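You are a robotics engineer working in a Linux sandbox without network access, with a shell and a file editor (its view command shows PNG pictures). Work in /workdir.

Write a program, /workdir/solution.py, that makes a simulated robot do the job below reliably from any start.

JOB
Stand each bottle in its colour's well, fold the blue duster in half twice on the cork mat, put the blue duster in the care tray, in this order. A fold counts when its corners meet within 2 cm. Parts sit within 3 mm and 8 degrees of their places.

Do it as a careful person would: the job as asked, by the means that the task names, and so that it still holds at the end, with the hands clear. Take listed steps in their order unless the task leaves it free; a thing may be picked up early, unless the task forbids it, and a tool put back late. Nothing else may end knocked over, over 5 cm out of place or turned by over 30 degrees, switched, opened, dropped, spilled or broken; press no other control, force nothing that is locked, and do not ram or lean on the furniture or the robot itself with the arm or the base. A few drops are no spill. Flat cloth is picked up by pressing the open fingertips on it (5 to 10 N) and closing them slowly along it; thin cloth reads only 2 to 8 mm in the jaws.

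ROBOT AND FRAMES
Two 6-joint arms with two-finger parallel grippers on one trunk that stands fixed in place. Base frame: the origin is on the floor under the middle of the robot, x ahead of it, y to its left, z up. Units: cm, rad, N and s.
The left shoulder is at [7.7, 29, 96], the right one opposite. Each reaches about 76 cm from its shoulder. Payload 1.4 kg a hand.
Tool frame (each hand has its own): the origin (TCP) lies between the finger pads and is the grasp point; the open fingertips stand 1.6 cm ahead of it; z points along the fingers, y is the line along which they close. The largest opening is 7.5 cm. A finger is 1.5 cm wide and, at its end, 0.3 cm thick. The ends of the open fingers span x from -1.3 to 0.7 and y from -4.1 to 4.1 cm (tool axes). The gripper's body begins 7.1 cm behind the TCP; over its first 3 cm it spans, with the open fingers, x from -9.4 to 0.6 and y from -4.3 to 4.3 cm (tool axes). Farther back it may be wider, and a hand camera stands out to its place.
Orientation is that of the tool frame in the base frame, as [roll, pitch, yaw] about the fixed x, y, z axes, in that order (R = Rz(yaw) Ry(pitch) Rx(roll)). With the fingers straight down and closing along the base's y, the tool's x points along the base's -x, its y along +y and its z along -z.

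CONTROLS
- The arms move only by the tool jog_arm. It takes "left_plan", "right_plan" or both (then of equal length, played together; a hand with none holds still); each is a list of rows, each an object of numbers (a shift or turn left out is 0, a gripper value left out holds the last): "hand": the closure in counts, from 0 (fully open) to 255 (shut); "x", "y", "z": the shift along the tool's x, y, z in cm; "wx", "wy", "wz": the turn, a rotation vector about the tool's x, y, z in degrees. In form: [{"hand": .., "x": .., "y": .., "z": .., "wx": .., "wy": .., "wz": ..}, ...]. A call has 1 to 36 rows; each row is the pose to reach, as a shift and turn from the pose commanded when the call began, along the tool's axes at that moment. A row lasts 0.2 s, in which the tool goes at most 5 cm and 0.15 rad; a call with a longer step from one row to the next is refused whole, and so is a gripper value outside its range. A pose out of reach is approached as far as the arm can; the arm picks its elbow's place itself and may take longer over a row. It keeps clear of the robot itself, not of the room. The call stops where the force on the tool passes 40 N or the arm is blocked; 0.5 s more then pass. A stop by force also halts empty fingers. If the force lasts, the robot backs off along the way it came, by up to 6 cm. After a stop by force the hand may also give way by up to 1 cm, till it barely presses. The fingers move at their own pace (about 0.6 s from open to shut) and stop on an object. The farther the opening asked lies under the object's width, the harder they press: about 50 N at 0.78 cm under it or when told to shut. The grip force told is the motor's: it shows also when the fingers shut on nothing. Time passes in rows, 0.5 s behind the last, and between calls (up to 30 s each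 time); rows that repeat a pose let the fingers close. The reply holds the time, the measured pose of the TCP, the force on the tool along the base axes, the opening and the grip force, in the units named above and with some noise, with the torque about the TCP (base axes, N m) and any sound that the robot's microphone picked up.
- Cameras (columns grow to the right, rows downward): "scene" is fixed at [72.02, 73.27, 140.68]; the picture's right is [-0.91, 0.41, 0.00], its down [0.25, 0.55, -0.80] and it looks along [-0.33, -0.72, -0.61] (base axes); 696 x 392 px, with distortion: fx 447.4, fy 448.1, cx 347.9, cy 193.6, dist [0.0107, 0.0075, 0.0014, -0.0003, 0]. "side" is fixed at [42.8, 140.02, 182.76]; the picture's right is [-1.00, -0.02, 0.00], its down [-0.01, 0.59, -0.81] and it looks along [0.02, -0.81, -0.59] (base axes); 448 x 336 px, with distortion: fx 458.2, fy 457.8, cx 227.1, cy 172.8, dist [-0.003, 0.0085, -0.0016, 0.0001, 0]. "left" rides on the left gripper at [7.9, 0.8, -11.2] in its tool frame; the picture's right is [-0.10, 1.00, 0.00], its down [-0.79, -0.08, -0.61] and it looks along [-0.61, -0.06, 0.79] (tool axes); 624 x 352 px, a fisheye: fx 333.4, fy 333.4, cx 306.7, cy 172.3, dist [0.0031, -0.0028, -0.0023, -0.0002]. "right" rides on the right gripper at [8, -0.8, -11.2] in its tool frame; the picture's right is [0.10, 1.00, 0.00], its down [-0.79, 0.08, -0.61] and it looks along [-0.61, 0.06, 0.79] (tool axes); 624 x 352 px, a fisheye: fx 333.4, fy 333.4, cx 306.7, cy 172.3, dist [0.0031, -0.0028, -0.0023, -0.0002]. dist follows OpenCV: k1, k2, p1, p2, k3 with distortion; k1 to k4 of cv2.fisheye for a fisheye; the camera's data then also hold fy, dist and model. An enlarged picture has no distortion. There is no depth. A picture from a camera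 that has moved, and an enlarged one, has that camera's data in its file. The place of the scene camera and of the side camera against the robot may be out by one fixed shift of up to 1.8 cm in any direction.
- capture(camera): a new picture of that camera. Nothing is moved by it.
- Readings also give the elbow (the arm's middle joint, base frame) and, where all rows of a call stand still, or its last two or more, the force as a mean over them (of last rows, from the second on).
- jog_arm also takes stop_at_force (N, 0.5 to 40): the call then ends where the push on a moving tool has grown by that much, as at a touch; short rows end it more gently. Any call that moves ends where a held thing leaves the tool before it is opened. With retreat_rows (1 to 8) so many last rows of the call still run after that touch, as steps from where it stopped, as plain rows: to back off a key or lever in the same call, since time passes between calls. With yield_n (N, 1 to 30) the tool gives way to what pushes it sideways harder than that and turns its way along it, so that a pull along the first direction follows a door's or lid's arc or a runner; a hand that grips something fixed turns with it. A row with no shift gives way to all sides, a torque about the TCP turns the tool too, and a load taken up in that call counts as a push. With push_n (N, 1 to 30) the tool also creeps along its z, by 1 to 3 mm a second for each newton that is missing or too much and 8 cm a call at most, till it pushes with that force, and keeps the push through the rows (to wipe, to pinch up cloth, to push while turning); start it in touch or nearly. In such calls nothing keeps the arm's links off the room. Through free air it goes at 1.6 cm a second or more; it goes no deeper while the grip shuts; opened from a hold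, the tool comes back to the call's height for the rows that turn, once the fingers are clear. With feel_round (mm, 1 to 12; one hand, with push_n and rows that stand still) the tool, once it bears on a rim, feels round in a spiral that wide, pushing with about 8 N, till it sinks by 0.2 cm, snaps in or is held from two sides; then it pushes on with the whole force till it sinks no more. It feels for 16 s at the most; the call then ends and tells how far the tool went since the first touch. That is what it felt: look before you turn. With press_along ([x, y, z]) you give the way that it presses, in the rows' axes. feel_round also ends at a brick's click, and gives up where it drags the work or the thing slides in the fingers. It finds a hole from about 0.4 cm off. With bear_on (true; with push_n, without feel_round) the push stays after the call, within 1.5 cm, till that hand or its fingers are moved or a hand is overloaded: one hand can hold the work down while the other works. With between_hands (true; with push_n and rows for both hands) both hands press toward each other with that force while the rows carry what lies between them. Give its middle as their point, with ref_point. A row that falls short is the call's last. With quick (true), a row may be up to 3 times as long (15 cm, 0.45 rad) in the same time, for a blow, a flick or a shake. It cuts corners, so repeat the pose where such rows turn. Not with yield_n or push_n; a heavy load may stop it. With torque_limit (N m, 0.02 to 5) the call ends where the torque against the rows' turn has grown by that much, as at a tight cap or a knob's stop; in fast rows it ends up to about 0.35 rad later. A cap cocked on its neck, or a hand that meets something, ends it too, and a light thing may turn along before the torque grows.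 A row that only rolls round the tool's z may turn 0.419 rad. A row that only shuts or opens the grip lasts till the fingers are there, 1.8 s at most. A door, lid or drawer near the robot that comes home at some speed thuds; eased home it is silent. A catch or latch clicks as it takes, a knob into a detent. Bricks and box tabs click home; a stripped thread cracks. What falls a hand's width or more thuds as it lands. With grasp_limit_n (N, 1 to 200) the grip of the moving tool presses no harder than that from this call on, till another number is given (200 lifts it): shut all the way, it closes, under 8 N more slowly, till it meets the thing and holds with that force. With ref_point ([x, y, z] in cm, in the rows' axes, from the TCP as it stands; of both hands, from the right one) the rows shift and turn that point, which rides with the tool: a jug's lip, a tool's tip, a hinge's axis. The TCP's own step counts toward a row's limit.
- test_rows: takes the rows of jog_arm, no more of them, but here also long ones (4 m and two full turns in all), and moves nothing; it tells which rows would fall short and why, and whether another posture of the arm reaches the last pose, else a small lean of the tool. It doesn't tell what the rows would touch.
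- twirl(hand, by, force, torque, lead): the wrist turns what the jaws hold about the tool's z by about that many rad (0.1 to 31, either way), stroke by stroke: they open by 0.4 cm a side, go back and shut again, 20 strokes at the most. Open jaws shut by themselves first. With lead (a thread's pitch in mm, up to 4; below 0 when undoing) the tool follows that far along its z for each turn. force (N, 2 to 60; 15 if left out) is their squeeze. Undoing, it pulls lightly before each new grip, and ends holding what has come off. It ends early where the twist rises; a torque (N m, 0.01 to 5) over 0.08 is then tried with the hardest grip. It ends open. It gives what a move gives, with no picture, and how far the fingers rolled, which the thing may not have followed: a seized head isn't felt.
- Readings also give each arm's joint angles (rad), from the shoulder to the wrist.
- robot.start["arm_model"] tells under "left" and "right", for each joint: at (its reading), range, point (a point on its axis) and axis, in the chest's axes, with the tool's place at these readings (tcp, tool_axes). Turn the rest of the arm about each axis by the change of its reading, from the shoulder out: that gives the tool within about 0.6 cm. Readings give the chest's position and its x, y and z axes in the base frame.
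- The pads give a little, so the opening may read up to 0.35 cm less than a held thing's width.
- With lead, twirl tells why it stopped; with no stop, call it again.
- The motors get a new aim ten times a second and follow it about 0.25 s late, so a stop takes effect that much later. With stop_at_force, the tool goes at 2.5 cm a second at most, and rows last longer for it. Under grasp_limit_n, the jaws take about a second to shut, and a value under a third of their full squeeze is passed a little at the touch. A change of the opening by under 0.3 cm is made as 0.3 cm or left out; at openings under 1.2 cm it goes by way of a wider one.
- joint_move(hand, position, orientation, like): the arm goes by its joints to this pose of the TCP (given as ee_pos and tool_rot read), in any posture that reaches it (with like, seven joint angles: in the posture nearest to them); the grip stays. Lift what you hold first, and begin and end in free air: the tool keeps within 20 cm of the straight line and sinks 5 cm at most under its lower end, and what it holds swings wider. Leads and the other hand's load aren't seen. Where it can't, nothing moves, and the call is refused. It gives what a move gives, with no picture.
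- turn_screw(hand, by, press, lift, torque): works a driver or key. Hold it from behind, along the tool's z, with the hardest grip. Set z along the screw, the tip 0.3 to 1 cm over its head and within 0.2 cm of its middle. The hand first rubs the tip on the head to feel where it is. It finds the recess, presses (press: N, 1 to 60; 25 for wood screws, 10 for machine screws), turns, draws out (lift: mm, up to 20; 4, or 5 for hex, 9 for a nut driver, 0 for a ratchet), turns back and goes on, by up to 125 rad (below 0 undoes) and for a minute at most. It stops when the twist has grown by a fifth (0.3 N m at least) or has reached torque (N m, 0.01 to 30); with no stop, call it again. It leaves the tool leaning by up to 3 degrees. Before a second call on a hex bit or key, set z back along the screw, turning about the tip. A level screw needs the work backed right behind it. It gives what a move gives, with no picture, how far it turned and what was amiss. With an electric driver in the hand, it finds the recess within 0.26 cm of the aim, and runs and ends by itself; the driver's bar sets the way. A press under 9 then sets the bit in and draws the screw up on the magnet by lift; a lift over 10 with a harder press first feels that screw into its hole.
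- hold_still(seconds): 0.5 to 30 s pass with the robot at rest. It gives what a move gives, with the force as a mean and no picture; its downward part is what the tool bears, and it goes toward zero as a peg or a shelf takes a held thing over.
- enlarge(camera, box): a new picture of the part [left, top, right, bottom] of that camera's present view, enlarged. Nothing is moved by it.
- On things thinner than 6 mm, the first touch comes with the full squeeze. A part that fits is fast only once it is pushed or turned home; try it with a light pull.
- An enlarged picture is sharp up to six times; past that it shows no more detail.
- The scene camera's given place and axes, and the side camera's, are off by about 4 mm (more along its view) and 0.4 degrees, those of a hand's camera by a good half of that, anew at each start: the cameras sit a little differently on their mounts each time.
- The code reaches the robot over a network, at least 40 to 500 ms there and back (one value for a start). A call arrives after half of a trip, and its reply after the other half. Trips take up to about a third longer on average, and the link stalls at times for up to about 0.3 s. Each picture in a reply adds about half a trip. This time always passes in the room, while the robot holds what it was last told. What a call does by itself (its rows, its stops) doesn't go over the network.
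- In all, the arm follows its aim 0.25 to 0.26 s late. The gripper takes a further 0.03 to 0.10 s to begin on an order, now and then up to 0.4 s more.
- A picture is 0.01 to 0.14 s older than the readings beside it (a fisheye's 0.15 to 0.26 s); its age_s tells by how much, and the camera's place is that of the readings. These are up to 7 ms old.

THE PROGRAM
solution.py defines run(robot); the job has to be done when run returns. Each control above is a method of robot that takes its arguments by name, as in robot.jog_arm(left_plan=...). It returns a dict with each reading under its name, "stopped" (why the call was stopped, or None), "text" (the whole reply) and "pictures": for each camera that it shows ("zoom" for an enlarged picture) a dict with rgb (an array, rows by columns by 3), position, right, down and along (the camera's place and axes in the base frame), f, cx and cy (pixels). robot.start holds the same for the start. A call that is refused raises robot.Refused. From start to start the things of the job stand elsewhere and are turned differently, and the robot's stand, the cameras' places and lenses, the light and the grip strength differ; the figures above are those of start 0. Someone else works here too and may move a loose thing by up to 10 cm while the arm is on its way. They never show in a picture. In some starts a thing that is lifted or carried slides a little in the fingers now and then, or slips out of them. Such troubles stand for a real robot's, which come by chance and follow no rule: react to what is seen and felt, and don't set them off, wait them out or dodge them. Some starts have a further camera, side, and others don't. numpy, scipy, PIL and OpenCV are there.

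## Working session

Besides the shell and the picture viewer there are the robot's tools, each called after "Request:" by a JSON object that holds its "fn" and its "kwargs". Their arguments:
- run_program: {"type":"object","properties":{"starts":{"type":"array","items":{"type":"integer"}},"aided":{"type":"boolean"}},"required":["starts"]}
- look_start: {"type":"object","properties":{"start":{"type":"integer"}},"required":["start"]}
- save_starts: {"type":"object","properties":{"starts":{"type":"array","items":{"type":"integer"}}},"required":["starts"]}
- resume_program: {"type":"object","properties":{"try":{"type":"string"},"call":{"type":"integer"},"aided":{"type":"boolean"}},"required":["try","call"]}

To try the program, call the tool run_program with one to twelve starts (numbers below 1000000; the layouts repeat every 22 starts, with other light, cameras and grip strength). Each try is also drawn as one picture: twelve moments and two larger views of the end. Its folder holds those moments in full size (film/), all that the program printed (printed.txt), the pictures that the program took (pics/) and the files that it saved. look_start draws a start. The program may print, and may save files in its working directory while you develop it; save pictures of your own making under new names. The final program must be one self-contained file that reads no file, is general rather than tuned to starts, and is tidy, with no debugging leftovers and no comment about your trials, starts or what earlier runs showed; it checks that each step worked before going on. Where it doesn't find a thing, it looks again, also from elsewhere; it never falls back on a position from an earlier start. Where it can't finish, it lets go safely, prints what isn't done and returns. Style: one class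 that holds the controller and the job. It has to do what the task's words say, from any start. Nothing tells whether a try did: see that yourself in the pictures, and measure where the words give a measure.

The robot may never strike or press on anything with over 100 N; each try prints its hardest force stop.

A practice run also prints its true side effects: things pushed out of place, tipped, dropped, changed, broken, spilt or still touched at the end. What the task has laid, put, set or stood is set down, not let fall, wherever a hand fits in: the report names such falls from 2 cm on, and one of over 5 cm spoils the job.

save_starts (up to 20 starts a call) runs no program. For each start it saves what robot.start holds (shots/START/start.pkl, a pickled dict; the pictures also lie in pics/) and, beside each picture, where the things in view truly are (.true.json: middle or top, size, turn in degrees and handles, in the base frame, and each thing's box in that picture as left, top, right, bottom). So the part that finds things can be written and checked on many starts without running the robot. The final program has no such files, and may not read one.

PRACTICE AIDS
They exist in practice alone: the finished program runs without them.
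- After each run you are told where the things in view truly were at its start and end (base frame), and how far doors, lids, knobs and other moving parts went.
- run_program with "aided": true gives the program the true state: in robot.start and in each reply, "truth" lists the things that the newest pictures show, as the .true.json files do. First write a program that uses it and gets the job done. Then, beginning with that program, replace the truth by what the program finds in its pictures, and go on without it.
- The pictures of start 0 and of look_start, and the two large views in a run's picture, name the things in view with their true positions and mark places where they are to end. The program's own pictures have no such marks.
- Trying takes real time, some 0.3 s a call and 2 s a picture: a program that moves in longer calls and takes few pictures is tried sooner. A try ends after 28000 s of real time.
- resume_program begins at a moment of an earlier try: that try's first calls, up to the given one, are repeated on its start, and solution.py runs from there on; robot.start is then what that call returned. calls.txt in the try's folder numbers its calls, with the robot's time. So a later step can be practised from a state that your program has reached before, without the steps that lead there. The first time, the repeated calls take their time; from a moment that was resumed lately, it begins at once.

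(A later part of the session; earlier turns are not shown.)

Request:
{"fn": "run_program", "kwargs": {"starts": [0,1,2,6,7,8,9,10,13,15,16,19], "aided": true}}

```text
start 0: the program ran to its end; ended at 762 s after 421 calls; force stops 0; side effects: none; picture: runs/055_start0/film.png
truly, at the start (base frame, cm): polish bottle middle [60.3, -3.1, 79.4], turned 21.0 degrees; fret oil bottle middle [45.8, -1.0, 79.4], turned -101.0 degrees; cleaner bottle middle [34.6, -4.4, 79.4], turned -170.0 degrees; blue duster middle [57.3, 24.2, 76.6], its own corners [[60.4, 27.3, 74.4], [51.8, 30.9, 74.4], [59.2, 29.1, 75.8], [55.2, 12.4, 74.4]], 18% lying open; cork mat top [53.0, 22.5, 74.3], turned -90.0 degrees; care tray top [44.0, -20.0, 74.6], turned -90.0 degrees; care tray middle [47.0, -20.0, 75.5], turned -90.0 degrees
truly, at the end (base frame, cm): polish bottle middle [58.6, -12.5, 80.0], turned -43.0 degrees; fret oil bottle middle [58.5, -20.0, 80.0], turned -89.0 degrees; cleaner bottle middle [58.6, -27.4, 80.0], turned 152.0 degrees; blue duster middle [42.4, 19.2, 74.9], its own corners [[34.0, 5.6, 74.9], [35.2, 32.9, 74.4], [38.8, 33.6, 74.8], [39.2, 4.6, 74.4]], 49% lying open; cork mat top [53.0, 22.5, 74.3], turned -90.0 degrees; care tray top [44.0, -20.0, 74.6], turned -90.0 degrees; care tray middle [47.0, -20.0, 75.5], turned -90.0 degrees; yellow plug middle [37.2, 55.2, 74.6], turned 90.0 degrees; red plug middle [42.0, 54.2, 74.6], turned 90.0 degrees

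start 1: the program ran to its end; ended at 749 s after 478 calls; force stops 0; side effects: none; picture: runs/055_start1/film.png
truly, at the start (base frame, cm): polish bottle middle [36.6, -9.1, 79.4], turned -17.0 degrees; fret oil bottle middle [50.4, -6.0, 79.4], turned 73.0 degrees; cleaner bottle middle [56.0, -9.0, 79.4], turned -85.0 degrees; blue duster middle [54.5, 13.8, 76.4], its own corners [[59.6, 14.2, 74.4], [54.1, 20.9, 74.5], [54.9, 22.1, 79.4], [47.4, 2.8, 74.4]], 25% lying open; cork mat top [53.0, 17.5, 74.3], turned -90.0 degrees; care tray top [44.0, -25.0, 74.6], turned -90.0 degrees; care tray middle [47.0, -25.0, 75.5], turned -90.0 degrees
truly, at the end (base frame, cm): polish bottle middle [58.6, -17.6, 80.0], turned -31.0 degrees; fret oil bottle middle [47.8, -8.9, 75.8], turned 110.0 degrees; cleaner bottle middle [50.6, -24.4, 77.3], turned 94.0 degrees; blue duster middle [44.3, 11.7, 74.7], its own corners [[39.8, 26.5, 74.8], [39.9, -3.1, 74.4], [36.6, -2.4, 74.7], [36.4, 25.3, 74.8]], 55% lying open; cork mat top [53.0, 17.5, 74.3], turned -90.0 degrees; care tray top [44.0, -25.0, 74.6], turned -90.0 degrees; care tray middle [47.0, -25.0, 75.5], turned -90.0 degrees; red plug middle [42.0, 49.2, 74.6], turned 90.0 degrees; yellow plug middle [37.2, 50.2, 74.6], turned 90.0 degrees

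start 2: the program ran to its end; ended at 763 s after 512 calls; force stops 0; side effects: none; picture: runs/055_start2/film.png
truly, at the start (base frame, cm): polish bottle middle [38.9, -4.5, 79.4], turned -165.0 degrees; fret oil bottle middle [68.2, -3.2, 79.4], turned 66.0 degrees; cleaner bottle middle [50.7, -3.7, 79.4], turned -107.0 degrees; blue duster middle [51.1, 23.3, 76.3], its own corners [[55.8, 24.5, 74.4], [50.4, 32.4, 74.4], [57.0, 26.4, 76.4], [45.1, 11.9, 74.4]], 22% lying open; cork mat top [53.0, 22.5, 74.3], turned -90.0 degrees; care tray top [44.0, -20.0, 74.6], turned -90.0 degrees; care tray middle [47.0, -20.0, 75.5], turned -90.0 degrees; red plug middle [42.0, 54.2, 74.6], turned 90.0 degrees; yellow plug middle [37.2, 55.2, 74.6], turned 90.0 degrees
truly, at the end (base frame, cm): polish bottle middle [58.6, -12.6, 80.0], turned 175.0 degrees; fret oil bottle middle [58.6, -20.0, 80.0], turned 106.0 degrees; cleaner bottle middle [58.5, -27.5, 80.0], turned -135.0 degrees; blue duster middle [43.1, 19.1, 74.7], its own corners [[34.1, 4.9, 74.9], [37.6, 4.9, 74.4], [39.2, 34.3, 74.4], [35.8, 32.2, 74.4]], 54% lying open; cork mat top [53.0, 22.5, 74.3], turned -90.0 degrees; care tray top [44.0, -20.0, 74.6], turned -90.0 degrees; care tray middle [47.0, -20.0, 75.5], turned -90.0 degrees; yellow plug middle [37.2, 55.2, 74.6], turned 90.0 degrees; red plug middle [42.0, 54.2, 74.6], turned 90.0 degrees

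start 6: the program ran to its end; ended at 754 s after 469 calls; force stops 0; side effects: ck cloth is still touched; picture: runs/055_start6/film.png
truly, at the start (base frame, cm): polish bottle middle [38.0, -14.0, 79.4], turned 101.0 degrees; fret oil bottle middle [56.8, -13.3, 79.4], turned 69.0 degrees; cleaner bottle middle [31.1, -12.1, 79.4], turned -44.0 degrees; blue duster middle [42.4, 9.8, 76.3], its own corners [[46.7, 12.6, 74.4], [38.6, 17.5, 74.4], [48.0, 14.9, 77.4], [41.0, -2.4, 74.5]], 21% lying open; cork mat top [48.0, 12.5, 74.3], turned -90.0 degrees; care tray top [39.0, -30.0, 74.6], turned -90.0 degrees; care tray middle [42.0, -30.0, 75.5], turned -90.0 degrees
truly, at the end (base frame, cm): polish bottle middle [53.6, -22.6, 80.0], turned 84.0 degrees; fret oil bottle middle [53.6, -29.9, 80.0], turned 158.0 degrees; cleaner bottle middle [53.6, -37.4, 80.0], turned -87.0 degrees; blue duster middle [52.6, 12.7, 75.0], its own corners [[57.6, -4.9, 75.2], [58.5, 21.5, 77.5], [44.9, 29.4, 75.2], [37.1, 2.3, 74.4]], 69% lying open; cork mat top [48.0, 12.5, 74.3], turned -90.0 degrees; white plug middle [46.6, 45.0, 74.6], turned 90.0 degrees; care tray middle [42.0, -30.0, 75.5], turned -90.0 degrees; red plug middle [37.0, 44.2, 74.6], turned 90.0 degrees; green plug middle [41.8, 47.6, 74.6], turned 90.0 degrees; yellow plug middle [32.2, 45.2, 74.6], turned 90.0 degrees

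start 7: the program ran to its end; ended at 763 s after 450 calls; force stops 0; side effects: none; picture: runs/055_start7/film.png
truly, at the start (base frame, cm): polish bottle middle [58.4, -8.8, 79.4], turned 146.0 degrees; fret oil bottle middle [48.4, -8.1, 79.4], turned -87.0 degrees; cleaner bottle middle [40.6, -8.2, 79.4], turned 144.0 degrees; blue duster middle [44.8, 15.0, 76.7], its own corners [[49.9, 16.2, 74.4], [46.0, 26.1, 75.4], [51.0, 19.2, 79.0], [37.0, 4.3, 74.4]], 23% lying open; cork mat top [48.0, 17.5, 74.3], turned -90.0 degrees; care tray top [39.0, -25.0, 74.6], turned -90.0 degrees; care tray middle [42.0, -25.0, 75.5], turned -90.0 degrees
truly, at the end (base frame, cm): polish bottle middle [53.6, -17.6, 80.0], turned 139.0 degrees; fret oil bottle middle [53.6, -25.0, 80.0], turned -50.0 degrees; cleaner bottle middle [53.6, -32.3, 80.0], turned 109.0 degrees; blue duster middle [45.6, 18.7, 74.6], its own corners [[42.1, 33.7, 74.5], [40.4, 33.5, 74.4], [35.0, 6.0, 74.9], [39.9, 4.5, 74.4]], 55% lying open; cork mat top [48.0, 17.5, 74.3], turned -90.0 degrees; care tray top [39.0, -25.0, 74.6], turned -90.0 degrees; care tray middle [42.0, -25.0, 75.5], turned -90.0 degrees; red plug middle [37.0, 49.2, 74.6], turned 90.0 degrees; yellow plug middle [32.2, 50.2, 74.6], turned 90.0 degrees; white plug middle [46.6, 50.0, 74.6], turned 90.0 degrees; green plug middle [41.8, 52.6, 74.6], turned 90.0 degrees

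start 8: the program ran to its end; ended at 766 s after 397 calls; force stops 0; side effects: none; picture: runs/055_start8/film.png
truly, at the start (base frame, cm): polish bottle middle [38.1, -13.2, 79.4], turned -179.0 degrees; fret oil bottle middle [50.8, -12.9, 79.4], turned -22.0 degrees; cleaner bottle middle [30.2, -11.8, 79.4], turned 33.0 degrees; blue duster middle [52.9, 13.8, 75.9], its own corners [[55.2, 16.8, 74.4], [46.4, 18.3, 74.7], [55.9, 18.8, 75.4], [56.6, 1.1, 74.5]], 22% lying open; cork mat top [53.0, 12.5, 74.3], turned -90.0 degrees; care tray top [44.0, -30.0, 74.6], turned -90.0 degrees; care tray middle [47.0, -30.0, 75.5], turned -90.0 degrees
truly, at the end (base frame, cm): polish bottle middle [58.6, -22.6, 80.0], turned 161.0 degrees; fret oil bottle middle [50.3, -30.4, 77.3], turned -54.0 degrees; cleaner bottle middle [58.6, -37.4, 80.0], turned -12.0 degrees; blue duster middle [41.3, 9.5, 74.6], its own corners [[32.3, -4.9, 74.9], [37.9, -5.6, 74.9], [35.9, 23.7, 74.7], [33.2, 23.3, 75.0]], 56% lying open; cork mat top [53.0, 12.5, 74.3], turned -90.0 degrees; care tray top [44.0, -30.0, 74.6], turned -90.0 degrees; care tray middle [47.0, -30.0, 75.5], turned -90.0 degrees; yellow plug middle [37.2, 45.2, 74.6], turned 90.0 degrees; red plug middle [42.0, 44.2, 74.6], turned 90.0 degrees

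start 9: the program ran to its end; ended at 755 s after 390 calls; force stops 0; side effects: ck cloth is still touched; picture: runs/055_start9/film.png
truly, at the start (base frame, cm): polish bottle middle [47.5, -8.2, 79.4], turned -12.0 degrees; fret oil bottle middle [54.3, -7.8, 79.4], turned -166.0 degrees; cleaner bottle middle [30.9, -8.2, 79.4], turned -16.0 degrees; blue duster middle [55.9, 14.8, 76.5], its own corners [[58.8, 17.9, 74.4], [50.9, 21.9, 74.8], [61.1, 16.2, 75.6], [56.1, 0.3, 74.5]], 20% lying open; cork mat top [53.0, 17.5, 74.3], turned -90.0 degrees; care tray top [44.0, -25.0, 74.6], turned -90.0 degrees; care tray middle [47.0, -25.0, 75.5], turned -90.0 degrees
truly, at the end (base frame, cm): polish bottle middle [58.6, -17.6, 80.0], turned -27.0 degrees; fret oil bottle middle [58.6, -24.9, 80.0], turned 138.0 degrees; cleaner bottle middle [58.6, -32.4, 80.0], turned -62.0 degrees; blue duster middle [50.2, 13.5, 75.5], its own corners [[50.9, -3.4, 74.4], [47.9, 11.8, 74.5], [52.0, 30.2, 78.6], [36.0, 12.5, 74.4]], 43% lying open; cork mat top [53.0, 17.5, 74.3], turned -90.0 degrees; care tray top [44.0, -25.0, 74.6], turned -90.0 degrees; white plug middle [51.6, 50.0, 74.6], turned 90.0 degrees; care tray middle [47.0, -25.0, 75.5], turned -90.0 degrees; red plug middle [42.0, 49.2, 74.6], turned 90.0 degrees; green plug middle [46.8, 52.6, 74.6], turned 90.0 degrees; yellow plug middle [37.2, 50.2, 74.6], turned 90.0 degrees

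start 10: the program ran to its end; ended at 746 s after 474 calls; force stops 0; side effects: ck cloth is still touched; picture: runs/055_start10/film.png
truly, at the start (base frame, cm): polish bottle middle [32.8, -7.0, 79.4], turned 170.0 degrees; fret oil bottle middle [39.6, -8.7, 79.4], turned 59.0 degrees; cleaner bottle middle [25.4, -8.4, 79.4], turned 154.0 degrees; blue duster middle [47.6, 14.9, 76.4], its own corners [[50.7, 17.2, 74.4], [42.5, 23.2, 74.4], [51.4, 21.6, 76.2], [45.7, 3.2, 74.4]], 20% lying open; cork mat top [43.0, 17.5, 74.3], turned -90.0 degrees; care tray top [34.0, -25.0, 74.6], turned -90.0 degrees; care tray middle [37.0, -25.0, 75.5], turned -90.0 degrees
truly, at the end (base frame, cm): polish bottle middle [48.6, -17.6, 80.0], turned 147.0 degrees; fret oil bottle middle [48.6, -25.1, 80.0], turned 88.0 degrees; cleaner bottle middle [48.6, -32.4, 80.0], turned 81.0 degrees; blue duster middle [54.4, 14.5, 76.0], its own corners [[56.3, 3.5, 76.3], [41.5, 1.3, 74.4], [44.7, 28.9, 74.4], [55.7, 24.4, 80.3]], 57% lying open; cork mat top [43.0, 17.5, 74.3], turned -90.0 degrees; care tray top [34.0, -25.0, 74.6], turned -90.0 degrees; white plug middle [41.6, 50.0, 74.6], turned 90.0 degrees; care tray middle [37.0, -25.0, 75.5], turned -90.0 degrees; red plug middle [32.0, 49.2, 74.6], turned 90.0 degrees; green plug middle [36.8, 52.6, 74.6], turned 90.0 degrees; yellow plug middle [27.2, 50.2, 74.6], turned 90.0 degrees

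start 13: the program ran to its end; ended at 730 s after 485 calls; force stops 0; side effects: none; picture: runs/055_start13/film.png
truly, at the start (base frame, cm): polish bottle middle [37.4, -14.7, 79.4], turned 4.0 degrees; fret oil bottle middle [52.3, -12.8, 79.4], turned -172.0 degrees; cleaner bottle middle [30.8, -11.7, 79.4], turned 24.0 degrees; blue duster middle [51.5, 7.7, 76.3], its own corners [[54.6, 10.9, 74.4], [46.7, 15.8, 74.7], [55.6, 12.8, 74.6], [47.2, -3.6, 74.5]], 21% lying open; cork mat top [53.0, 12.5, 74.3], turned -90.0 degrees; care tray top [44.0, -30.0, 74.6], turned -90.0 degrees; care tray middle [47.0, -30.0, 75.5], turned -90.0 degrees
truly, at the end (base frame, cm): polish bottle middle [58.6, -22.7, 80.0], turned -13.0 degrees; fret oil bottle middle [58.5, -30.0, 80.0], turned 131.0 degrees; cleaner bottle middle [58.6, -37.3, 80.0], turned -21.0 degrees; blue duster middle [41.8, 6.7, 74.6], its own corners [[33.0, 21.2, 74.6], [37.8, 21.8, 74.4], [36.0, -7.2, 74.4], [34.5, -7.4, 74.4]], 55% lying open; cork mat top [53.0, 12.5, 74.3], turned -90.0 degrees; care tray top [44.0, -30.0, 74.6], turned -90.0 degrees; care tray middle [47.0, -30.0, 75.5], turned -90.0 degrees; yellow plug middle [37.2, 45.2, 74.6], turned 90.0 degrees; red plug middle [42.0, 44.2, 74.6], turned 90.0 degrees

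start 15: the program ran to its end; ended at 723 s after 459 calls; force stops 0; side effects: none; picture: runs/055_start15/film.png
truly, at the start (base frame, cm): polish bottle middle [47.1, -18.9, 79.4], turned 166.0 degrees; fret oil bottle middle [59.4, -19.2, 79.4], turned 62.0 degrees; cleaner bottle middle [24.8, -18.8, 79.4], turned -129.0 degrees; blue duster middle [46.0, 4.2, 76.0], its own corners [[48.8, 6.9, 74.4], [40.2, 7.9, 74.4], [49.1, 10.4, 79.1], [49.4, -7.8, 74.5]], 22% lying open; cork mat top [48.0, 7.5, 74.3], turned -90.0 degrees; care tray top [39.0, -35.0, 74.6], turned -90.0 degrees; care tray middle [42.0, -35.0, 75.5], turned -90.0 degrees; red plug middle [37.0, 39.2, 74.6], turned 90.0 degrees; yellow plug middle [32.2, 40.2, 74.6], turned 90.0 degrees
truly, at the end (base frame, cm): polish bottle middle [53.6, -27.6, 80.0], turned 153.0 degrees; fret oil bottle middle [53.6, -35.0, 80.0], turned -13.0 degrees; cleaner bottle middle [53.6, -42.4, 80.0], turned -176.0 degrees; blue duster middle [46.5, 4.3, 74.9], its own corners [[42.1, -10.0, 74.4], [36.9, -9.0, 74.4], [38.2, 17.9, 76.9], [43.4, 19.1, 74.4]], 50% lying open; cork mat top [48.0, 7.5, 74.3], turned -90.0 degrees; care tray top [39.0, -35.0, 74.6], turned -90.0 degrees; care tray middle [42.0, -35.0, 75.5], turned -90.0 degrees; red plug middle [37.0, 39.2, 74.6], turned 90.0 degrees; yellow plug middle [32.2, 40.2, 74.6], turned 90.0 degrees; white plug middle [46.6, 40.0, 74.6], turned 90.0 degrees; green plug middle [41.8, 42.6, 74.6], turned 90.0 degrees

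start 16: the program ran to its end; ended at 723 s after 542 calls; force stops 0; side effects: ck cloth is still touched; picture: runs/055_start16/film.png
truly, at the start (base frame, cm): polish bottle middle [52.6, -3.1, 79.4], turned -98.0 degrees; fret oil bottle middle [37.1, -4.1, 79.4], turned 11.0 degrees; cleaner bottle middle [44.2, -3.8, 79.4], turned 116.0 degrees; blue duster middle [54.2, 18.0, 76.3], its own corners [[59.6, 19.0, 74.4], [55.2, 26.8, 74.4], [60.2, 17.6, 75.7], [44.8, 6.4, 74.4]], 22% lying open; cork mat top [58.0, 22.5, 74.3], turned -90.0 degrees; care tray top [49.0, -20.0, 74.6], turned -90.0 degrees; care tray middle [52.0, -20.0, 75.5], turned -90.0 degrees; red plug middle [47.0, 54.2, 74.6], turned 90.0 degrees; yellow plug middle [42.2, 55.2, 74.6], turned 90.0 degrees
truly, at the end (base frame, cm): polish bottle middle [63.6, -12.6, 80.0], turned -30.0 degrees; fret oil bottle middle [63.6, -20.0, 80.0], turned -18.0 degrees; cleaner bottle middle [63.6, -27.3, 80.0], turned 108.0 degrees; blue duster middle [53.9, 19.2, 75.0], its own corners [[46.6, 33.0, 74.4], [68.7, 27.5, 74.4], [61.8, 3.6, 78.5], [36.3, 8.6, 74.2]], 80% lying open; cork mat top [58.0, 22.5, 74.3], turned -90.0 degrees; care tray top [49.0, -20.0, 74.6], turned -90.0 degrees; care tray middle [52.0, -20.0, 75.5], turned -90.0 degrees

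start 19: the program ran to its end; ended at 746 s after 461 calls; force stops 0; side effects: ck cloth is still touched; picture: runs/055_start19/film.png
truly, at the start (base frame, cm): polish bottle middle [33.6, -3.5, 79.4], turned -52.0 degrees; fret oil bottle middle [52.3, -1.8, 79.4], turned 9.0 degrees; cleaner bottle middle [24.5, -3.8, 79.4], turned -41.0 degrees; blue duster middle [44.4, 25.3, 76.4], its own corners [[47.7, 28.6, 74.4], [40.0, 30.8, 74.4], [47.9, 30.7, 74.9], [48.5, 12.3, 74.5]], 19% lying open; cork mat top [43.0, 22.5, 74.3], turned -90.0 degrees; care tray top [34.0, -20.0, 74.6], turned -90.0 degrees; care tray middle [37.0, -20.0, 75.5], turned -90.0 degrees
truly, at the end (base frame, cm): polish bottle middle [48.6, -12.5, 80.0], turned -73.0 degrees; fret oil bottle middle [48.6, -20.1, 80.0], turned 28.0 degrees; cleaner bottle middle [48.6, -27.5, 80.0], turned -108.0 degrees; blue duster middle [48.2, 17.9, 74.7], its own corners [[34.4, 2.8, 74.4], [56.9, 4.8, 76.3], [57.3, 30.3, 77.4], [34.4, 31.9, 74.5]], 82% lying open; cork mat top [43.0, 22.5, 74.3], turned -90.0 degrees; care tray top [34.0, -20.0, 74.6], turned -90.0 degrees; white plug middle [41.6, 55.0, 74.6], turned 90.0 degrees; care tray middle [37.0, -20.0, 75.5], turned -90.0 degrees; red plug middle [32.0, 54.2, 74.6], turned 90.0 degrees; green plug middle [36.8, 57.6, 74.6], turned 90.0 degrees; yellow plug middle [27.2, 55.2, 74.6], turned 90.0 degrees
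```

```bash
cd /workdir; wc -l src/*.py dev/*.py; ls runs | tail -15
```

```text
    88 src/00_head.py
   383 src/10_geom.py
    93 src/20_outline.py
   383 src/30_ctl.py
   350 src/40_bottles.py
   183 src/50_duster.py
   185 src/60_fold.py
    19 dev/armchk.py
    19 dev/armfit.py
    27 dev/armfit2.py
    27 dev/armfit3.py
    15 dev/b.py
    21 dev/callpics.py
    13 dev/chk.py
     7 dev/cp.py
   114 dev/ctl.py
    15 dev/dg.py
    20 dev/drift.py
    64 dev/e1.py
    35 dev/edges.py
    17 dev/elbow.py
    14 dev/exp.py
    10 dev/fc.py
    18 dev/feet.py
    15 dev/geo2.py
    98 dev/harness.py
  1665 dev/job.py
    52 dev/kin.py
    11 dev/kit.py
    20 dev/maps.py
    44 dev/mock.py
     8 dev/multi.py
     6 dev/ps.py
    17 dev/shorts.py
    11 dev/sum.py
    16 dev/t.py
    21 dev/tools.py
    19 dev/top.py
    13 dev/tray.py
     7 dev/why.py
  4143 total
053_start8
053_start9
054_start7
055_start0
055_start1
055_start10
055_start13
055_start15
055_start16
055_start19
055_start2
055_start6
055_start7
055_start8
055_start9
```

```bash
cd /workdir; cat dev/e1.py; grep -h RESULT runs/055_*/log.txt | sort | head -100
```

```text
import sys; sys.path.insert(0,'/workdir/dev')
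from harness import *
VAR={ # grip, d, z, lean outward, opening, wipe
 'A1':('A',2.4,1.0,0,4.5,0),'A2':('A',3.3,2.8,0,2.5,4),'A3':('A',2.8,2.5,0.6,4.5,0),'A4':('A',3.3,3.0,0,5.5,0),'A5':('A',3.3,3.2,-0.5,2.5,4.5),
 'B1':('B',2.0,1.0,0,5.0,0),'B2':('B',2.5,2.2,0,4.0,0)}
class X(Dev):
    def trial(s,duster,corners,name):
        grip,d,z,lean,op,wipe=VAR[name]; sides=dict(zip(HANDS,(1,-1))); s.note('TRIAL',name); rec=dict(name=name,mat=s.mat.copy()); s.recs.append(rec)
        def snap(tag,hands=None):
            if hands is not None: s.look_at_duster(hands); rec[tag+'_map']=s.last_map
            else: s.look_closer('scene',at_height(rectangle(s.mat,0,MAT_SIDE),s.mat[2]))
            rec[tag]=dict(k=s.corners(hands is None),tips=np.array([s.tip(h) for h in HANDS]),w=[s.opening(h) for h in HANDS],n=s.robot.n,st=[s.stance(h) for h in HANDS])
            pickle.dump(s.recs,open('recs.pkl','wb')); return rec[tag]['k']
        rec['before']=dict(k=s.corners(False),seen=[corners[h].place for h in HANDS],wrong=[corners[h].wrong for h in HANDS])
        if grip=='A': spots={h:scoop(c.place,c.inward,facing=bearing(c.inward)+sides[h]*np.pi/2) for h,c in corners.items()}; face=1.05,np.pi/4
        else:
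            spots={h:SimpleNamespace(anchor=c.place+2.7*c.inward,inward=across(c.inward),width=5.5,facing=bearing(c.inward),slide=0.) for h,c in corners.items()}; face=-0.3,-0.6
        if not s.try_pinch(spots,duster): return None
        wishes={h:upright(side*face[0]) for h,side in sides.items()}
        span=s.hang(wishes)-0.7
        if not 22<span<29: s.draw_out(wishes); return None
        more=np.clip(37.5-s.work_place()[0],0,3)
        right=s.work_place()+[more,(DUSTER_SIDE-span)/2]; lanes={'left':right+[0,span],'right':right}
        s.sweep(lanes,AHEAD,DRAW_BY_EDGE,wishes,3.5); s.duster_place=s.work_place()+DUSTER_SIDE/2
        k=snap('drawn',())
        if not s.holds_duster(*HANDS): return None
        top=[norm(k-s.tip(h)).argmin() for h in HANDS]; low=sorted(set(range(4))-set(top),key=lambda i:-k[i,1]); rec['top'],rec['low']=top,low
        if len(low)!=2: return None
        edge=k[low[0],:2]-k[low[1],:2]
        if norm(edge)<26: return None
        along=unit(edge); ahead=-across(along); middle=k[low[1],:2]+edge/2
        lanes={h:middle+side*along*span/2 for h,side in sides.items()}; rec['frame']=middle,ahead,along
        out={h:unit(side*along-ahead) for h,side in sides.items()}
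        final={h:np.r_[lean*out[h],bearing(ahead)+side*face[1]] for h,side in sides.items()}
        s.sweep(lanes,ahead,[(18.5,9),(13,13),(7,9.5),(d-1.5,4.5)],{h:upright(final[h][2]) for h in HANDS})
        snap('hover',HANDS)
        s.sweep(lanes,ahead,[(d-4.3,max(z,2.2))]+([(d-4.5,z)] if z<2 else []),final,1.5)
        snap('placed',HANDS)
        s.release({h:wipe*out[h] for h in HANDS},op)
        s.duster_place=middle+ahead*6
        duster=s.survey_duster(); k=s.corners(False); rec['done']=dict(k=k,n=s.robot.n); rec['done_map']=s.last_map
        pickle.dump(s.recs,open('recs.pkl','wb'))
        corners={h:corner_of(duster,k[i,:2]+0.5*out[h],-out[h],3.5) for h,i in zip(HANDS,top)}
        s.note('RESULT',name,'top edge',norm(k[top[0]]-k[top[1]]),*[((k[a]-k[b])[:2]@np.c_[ahead,along]).round(1) for a,b in zip(top,low)],[c.wrong for c in corners.values()])
        return (duster,corners) if max(c.wrong for c in corners.values())<0.3 else None
    def experiment(s,st,until):
        keeper=None; s.recs=[]; names=list(VAR); n=st*3; ready=None
        while s.robot.t<until:
            if not ready:
                if not keeper: s.let_go(HANDS)
                duster=s.survey_duster(keeper); box=box_of(duster)
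                s.note("BOX",0,keeper,box.corner-s.mat[:2],np.degrees(bearing(box.ahead)),box.size,box.filled)
                if corners:=clean_edge(duster): s.let_go(HANDS); keeper=None; ready=duster,corners
                elif keeper and duster.area>0.7*DUSTER_SIDE**2: keeper=None
                else: keeper=s.spread(duster,keeper)
            if ready: n+=1; ready=s.trial(*ready,names[n%len(names)])
def run(robot):
    j=X(Spy(robot)); st=start_no()
    def f():
        j.get_bearings()
        try: j.stand_bottles()
        except Unfinished as e: j.note('BOTTLES',str(e))
        j.experiment(st,720)
    guarded(j,f)
RESULT A1 top edge 26.69 [-5.7 -1.4] [-1.   0.7] (0.02, 0.05)
RESULT A1 top edge 27.05 [-3.8 -0.4] [-3.7  1.4] (0.02, 0.05)
RESULT A1 top edge 27.13 [-4.2 -1.9] [-4.4 -0. ] (0.04, 0.04)
RESULT A1 top edge 27.15 [-5.7 -1.8] [-5.2  0. ] (0.03, 0.02)
RESULT A1 top edge 27.69 [-5.5 -0.8] [-2.9  0.4] (0.02, 0.05)
RESULT A1 top edge 27.82 [-2.8 -1. ] [-4.6  0.6] (0.03, 0.02)
RESULT A1 top edge 27.83 [-1.9 -1.1] [-4.5 -0. ] (0.03, 0.02)
RESULT A1 top edge 27.88 [-3.3 -1. ] [-5.1  0.6] (0.03, 0.03)
RESULT A1 top edge 27.90 [-4.   0.1] [-3.6  0.8] (0.03, 0.02)
RESULT A1 top edge 27.97 [-3.1 -0.9] [-3.2  0.5] (0.04, 0.03)
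RESULT A1 top edge 28.21 [-2.7 -0.4] [-5.6  0.6] (0.04, 0.02)
RESULT A1 top edge 28.41 [-3.2 -1.3] [-2.8 -0.2] (0.06, 0.04)
RESULT A1 top edge 28.81 [-4.6 -0.1] [-2.4  0. ] (0.02, 0.05)
RESULT A2 top edge 26.78 [-4.7  0.1] [-2.6  2. ] (0.02, 0.06)
RESULT A2 top edge 26.82 [-3.8 -2.3] [-1.4  0.2] (0.05, 0.02)
RESULT A2 top edge 26.93 [-3.4 -1.7] [-4.3  0.6] (0.06, 0.03)
RESULT A2 top edge 27.44 [-2.8 -1.4] [2.8 0.4] (0.03, 0.14)
RESULT A2 top edge 27.57 [-2.3 -1.4] [-4.2  0.7] (0.04, 0.02)
RESULT A2 top edge 27.69 [-2.7 -1. ] [-3.5  0.9] (0.03, 0.04)
RESULT A2 top edge 27.77 [-2.  -1.4] [-5. -0.] (0.04, 0.02)
RESULT A2 top edge 27.77 [-4.5 -1.2] [-2.3  0.5] (0.02, 0.05)
RESULT A2 top edge 27.85 [-3.8 -0.1] [-3.2  1. ] (0.02, 0.06)
RESULT A2 top edge 28.06 [-3.  -1.2] [-3.   0.4] (0.05, 0.02)
RESULT A2 top edge 28.21 [-1.8 -0.7] [-2.8  0.5] (0.05, 0.04)
RESULT A2 top edge 28.24 [-4.1  0.5] [-4.   1.3] (0.02, 0.03)
RESULT A2 top edge 28.25 [-4. -0.] [-2.9  0.8] (0.03, 0.05)
RESULT A2 top edge 28.64 [-4.8 -0.8] [-1.5 -0.2] (0.02, 0.05)
RESULT A3 top edge 26.88 [-3.9 -1.5] [-4.5  1.3] (0.03, 0.03)
RESULT A3 top edge 27.10 [ 0.9 -1. ] [-0.5  1.3] (0.10, 0.06)
RESULT A3 top edge 27.14 [-3.1 -1.5] [-4.5  0.7] (0.05, 0.02)
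RESULT A3 top edge 27.27 [-3.1 -1.8] [-5.2  0.4] (0.06, 0.02)
RESULT A3 top edge 27.27 [-4.6  0.5] [-4.1  1.9] (0.02, 0.05)
RESULT A3 top edge 27.33 [-3.6 -0.7] [-5.2  0.9] (0.03, 0.03)
RESULT A3 top edge 27.41 [-4.5 -0.1] [-2.9  1.5] (0.03, 0.06)
RESULT A3 top edge 27.59 [-3.3 -1.3] [-4.8  0.7] (0.02, 0.03)
RESULT A3 top edge 27.81 [-2.9 -0.3] [-2.3  1.4] (0.03, 0.07)
RESULT A3 top edge 27.88 [-1.6 -1.3] [-5.9 -0.4] (0.05, 0.02)
RESULT A3 top edge 27.92 [-2.8 -1.1] [-3.5  0.7] (0.05, 0.04)
RESULT A3 top edge 28.17 [-5.8 -0.4] [-0.9  0.4] (0.02, 0.03)
RESULT A3 top edge 28.18 [-4.4  0. ] [-2.8  0.7] (0.02, 0.05)
RESULT A3 top edge 28.20 [-5.1 -1.1] [-2.4 -0.2] (0.03, 0.06)
RESULT A4 top edge 26.43 [-3.6 -1.8] [-5.   1.4] (0.04, 0.03)
RESULT A4 top edge 26.63 [-3.6  0.2] [-3.3  2.4] (0.03, 0.06)
RESULT A4 top edge 27.36 [-3.3 -2.3] [-3.5 -0.2] (0.05, 0.02)
RESULT A4 top edge 27.53 [-3.4 -0.3] [-4.2  1.4] (0.04, 0.07)
RESULT A4 top edge 27.70 [-3.4 -1.2] [-3.3  0.7] (0.05, 0.05)
RESULT A4 top edge 27.79 [-2.5 -1.2] [-4.8  0.5] (0.03, 0.03)
RESULT A4 top edge 27.80 [-4.5 -0.7] [-2.5  0.5] (0.02, 0.06)
RESULT A4 top edge 27.98 [-4.6  0.2] [-3.4  1.2] (0.02, 0.05)
RESULT A4 top edge 28.03 [-1.6 -0.5] [-5.1  0.7] (0.03, 0.02)
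RESULT A4 top edge 28.11 [ 0.5 -0.5] [0.1 0.8] (0.09, 0.07)
RESULT A4 top edge 28.24 [-3.  -1.9] [-2.9 -0.5] (0.05, 0.03)
RESULT A4 top edge 28.54 [-4.4 -0.4] [-2.5 -0. ] (0.02, 0.05)
RESULT A5 top edge 26.97 [-5.6  0.4] [-3.5  2.3] (0.02, 0.05)
RESULT A5 top edge 27.04 [-3.5 -1.4] [-3.9  0.9] (0.03, 0.04)
RESULT A5 top edge 27.33 [-4.6 -0.3] [-3.5  1.2] (0.02, 0.04)
RESULT A5 top edge 27.48 [-4.  -0.1] [-3.5  1.4] (0.03, 0.06)
RESULT A5 top edge 27.70 [-3.1 -0.7] [-5.1  1.3] (0.03, 0.02)
RESULT A5 top edge 27.71 [-2.9 -1.4] [-3.6  0.5] (0.06, 0.03)
RESULT A5 top edge 27.77 [-3.3 -0.4] [-2.2  0.9] (0.03, 0.02)
RESULT A5 top edge 27.90 [-3.1  0.4] [-4.1  1.6] (0.02, 0.04)
RESULT A5 top edge 27.90 [-5.3 -0.9] [-2.7  0.4] (0.03, 0.06)
RESULT A5 top edge 28.24 [-7.1  0.4] [-1.6 -0.4] (0.01, 0.03)
RESULT A5 top edge 28.25 [-5.2 -0.4] [-2.8  0.2] (0.02, 0.05)
RESULT A5 top edge 28.35 [-1.1  0. ] [-0.5  1. ] (0.04, 0.09)
RESULT A5 top edge 29.27 [-4.7  0.8] [-3.5 -0.5] (0.02, 0.03)
RESULT B1 top edge 23.54 [-7.1 -1.1] [-4.6  4.1] (0.08, 0.05)
RESULT B1 top edge 24.20 [-6.8 -1.8] [-2.1  3.2] (0.07, 0.03)
RESULT B1 top edge 24.83 [-6.3 -1.9] [-4.4  1.3] (0.06, 0.02)
RESULT B1 top edge 25.14 [-5.5 -1.2] [-10.4   3.3] (0.04, 0.02)
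RESULT B1 top edge 25.42 [-5.2 -1.2] [-2.   2.7] (0.08, 0.03)
RESULT B1 top edge 25.97 [-2.9 -1.5] [-7.5  2.2] (0.06, 0.02)
RESULT B1 top edge 26.63 [-5.2 -1.2] [-2.9  1.7] (0.02, 0.03)
RESULT B1 top edge 26.78 [-7.5 -2.5] [-4.7 -0.2] (0.03, 0.02)
RESULT B1 top edge 27.05 [-5.2 -1.4] [-5.2  0.8] (0.10, 0.02)
RESULT B1 top edge 27.15 [-6.6 -2. ] [-5.5 -1. ] (0.02, 0.02)
RESULT B1 top edge 27.24 [-5.6 -2.5] [-7.5 -0.1] (0.02, 0.02)
RESULT B1 top edge 27.99 [-5.8 -0.1] [-6.7  1. ] (0.06, 0.02)
RESULT B2 top edge 25.81 [-2.3 -0.3] [-7.7  0. ] (0.02, 0.03)
RESULT B2 top edge 27.06 [-2.2  0.5] [-6.1  1.7] (0.06, 0.05)
```

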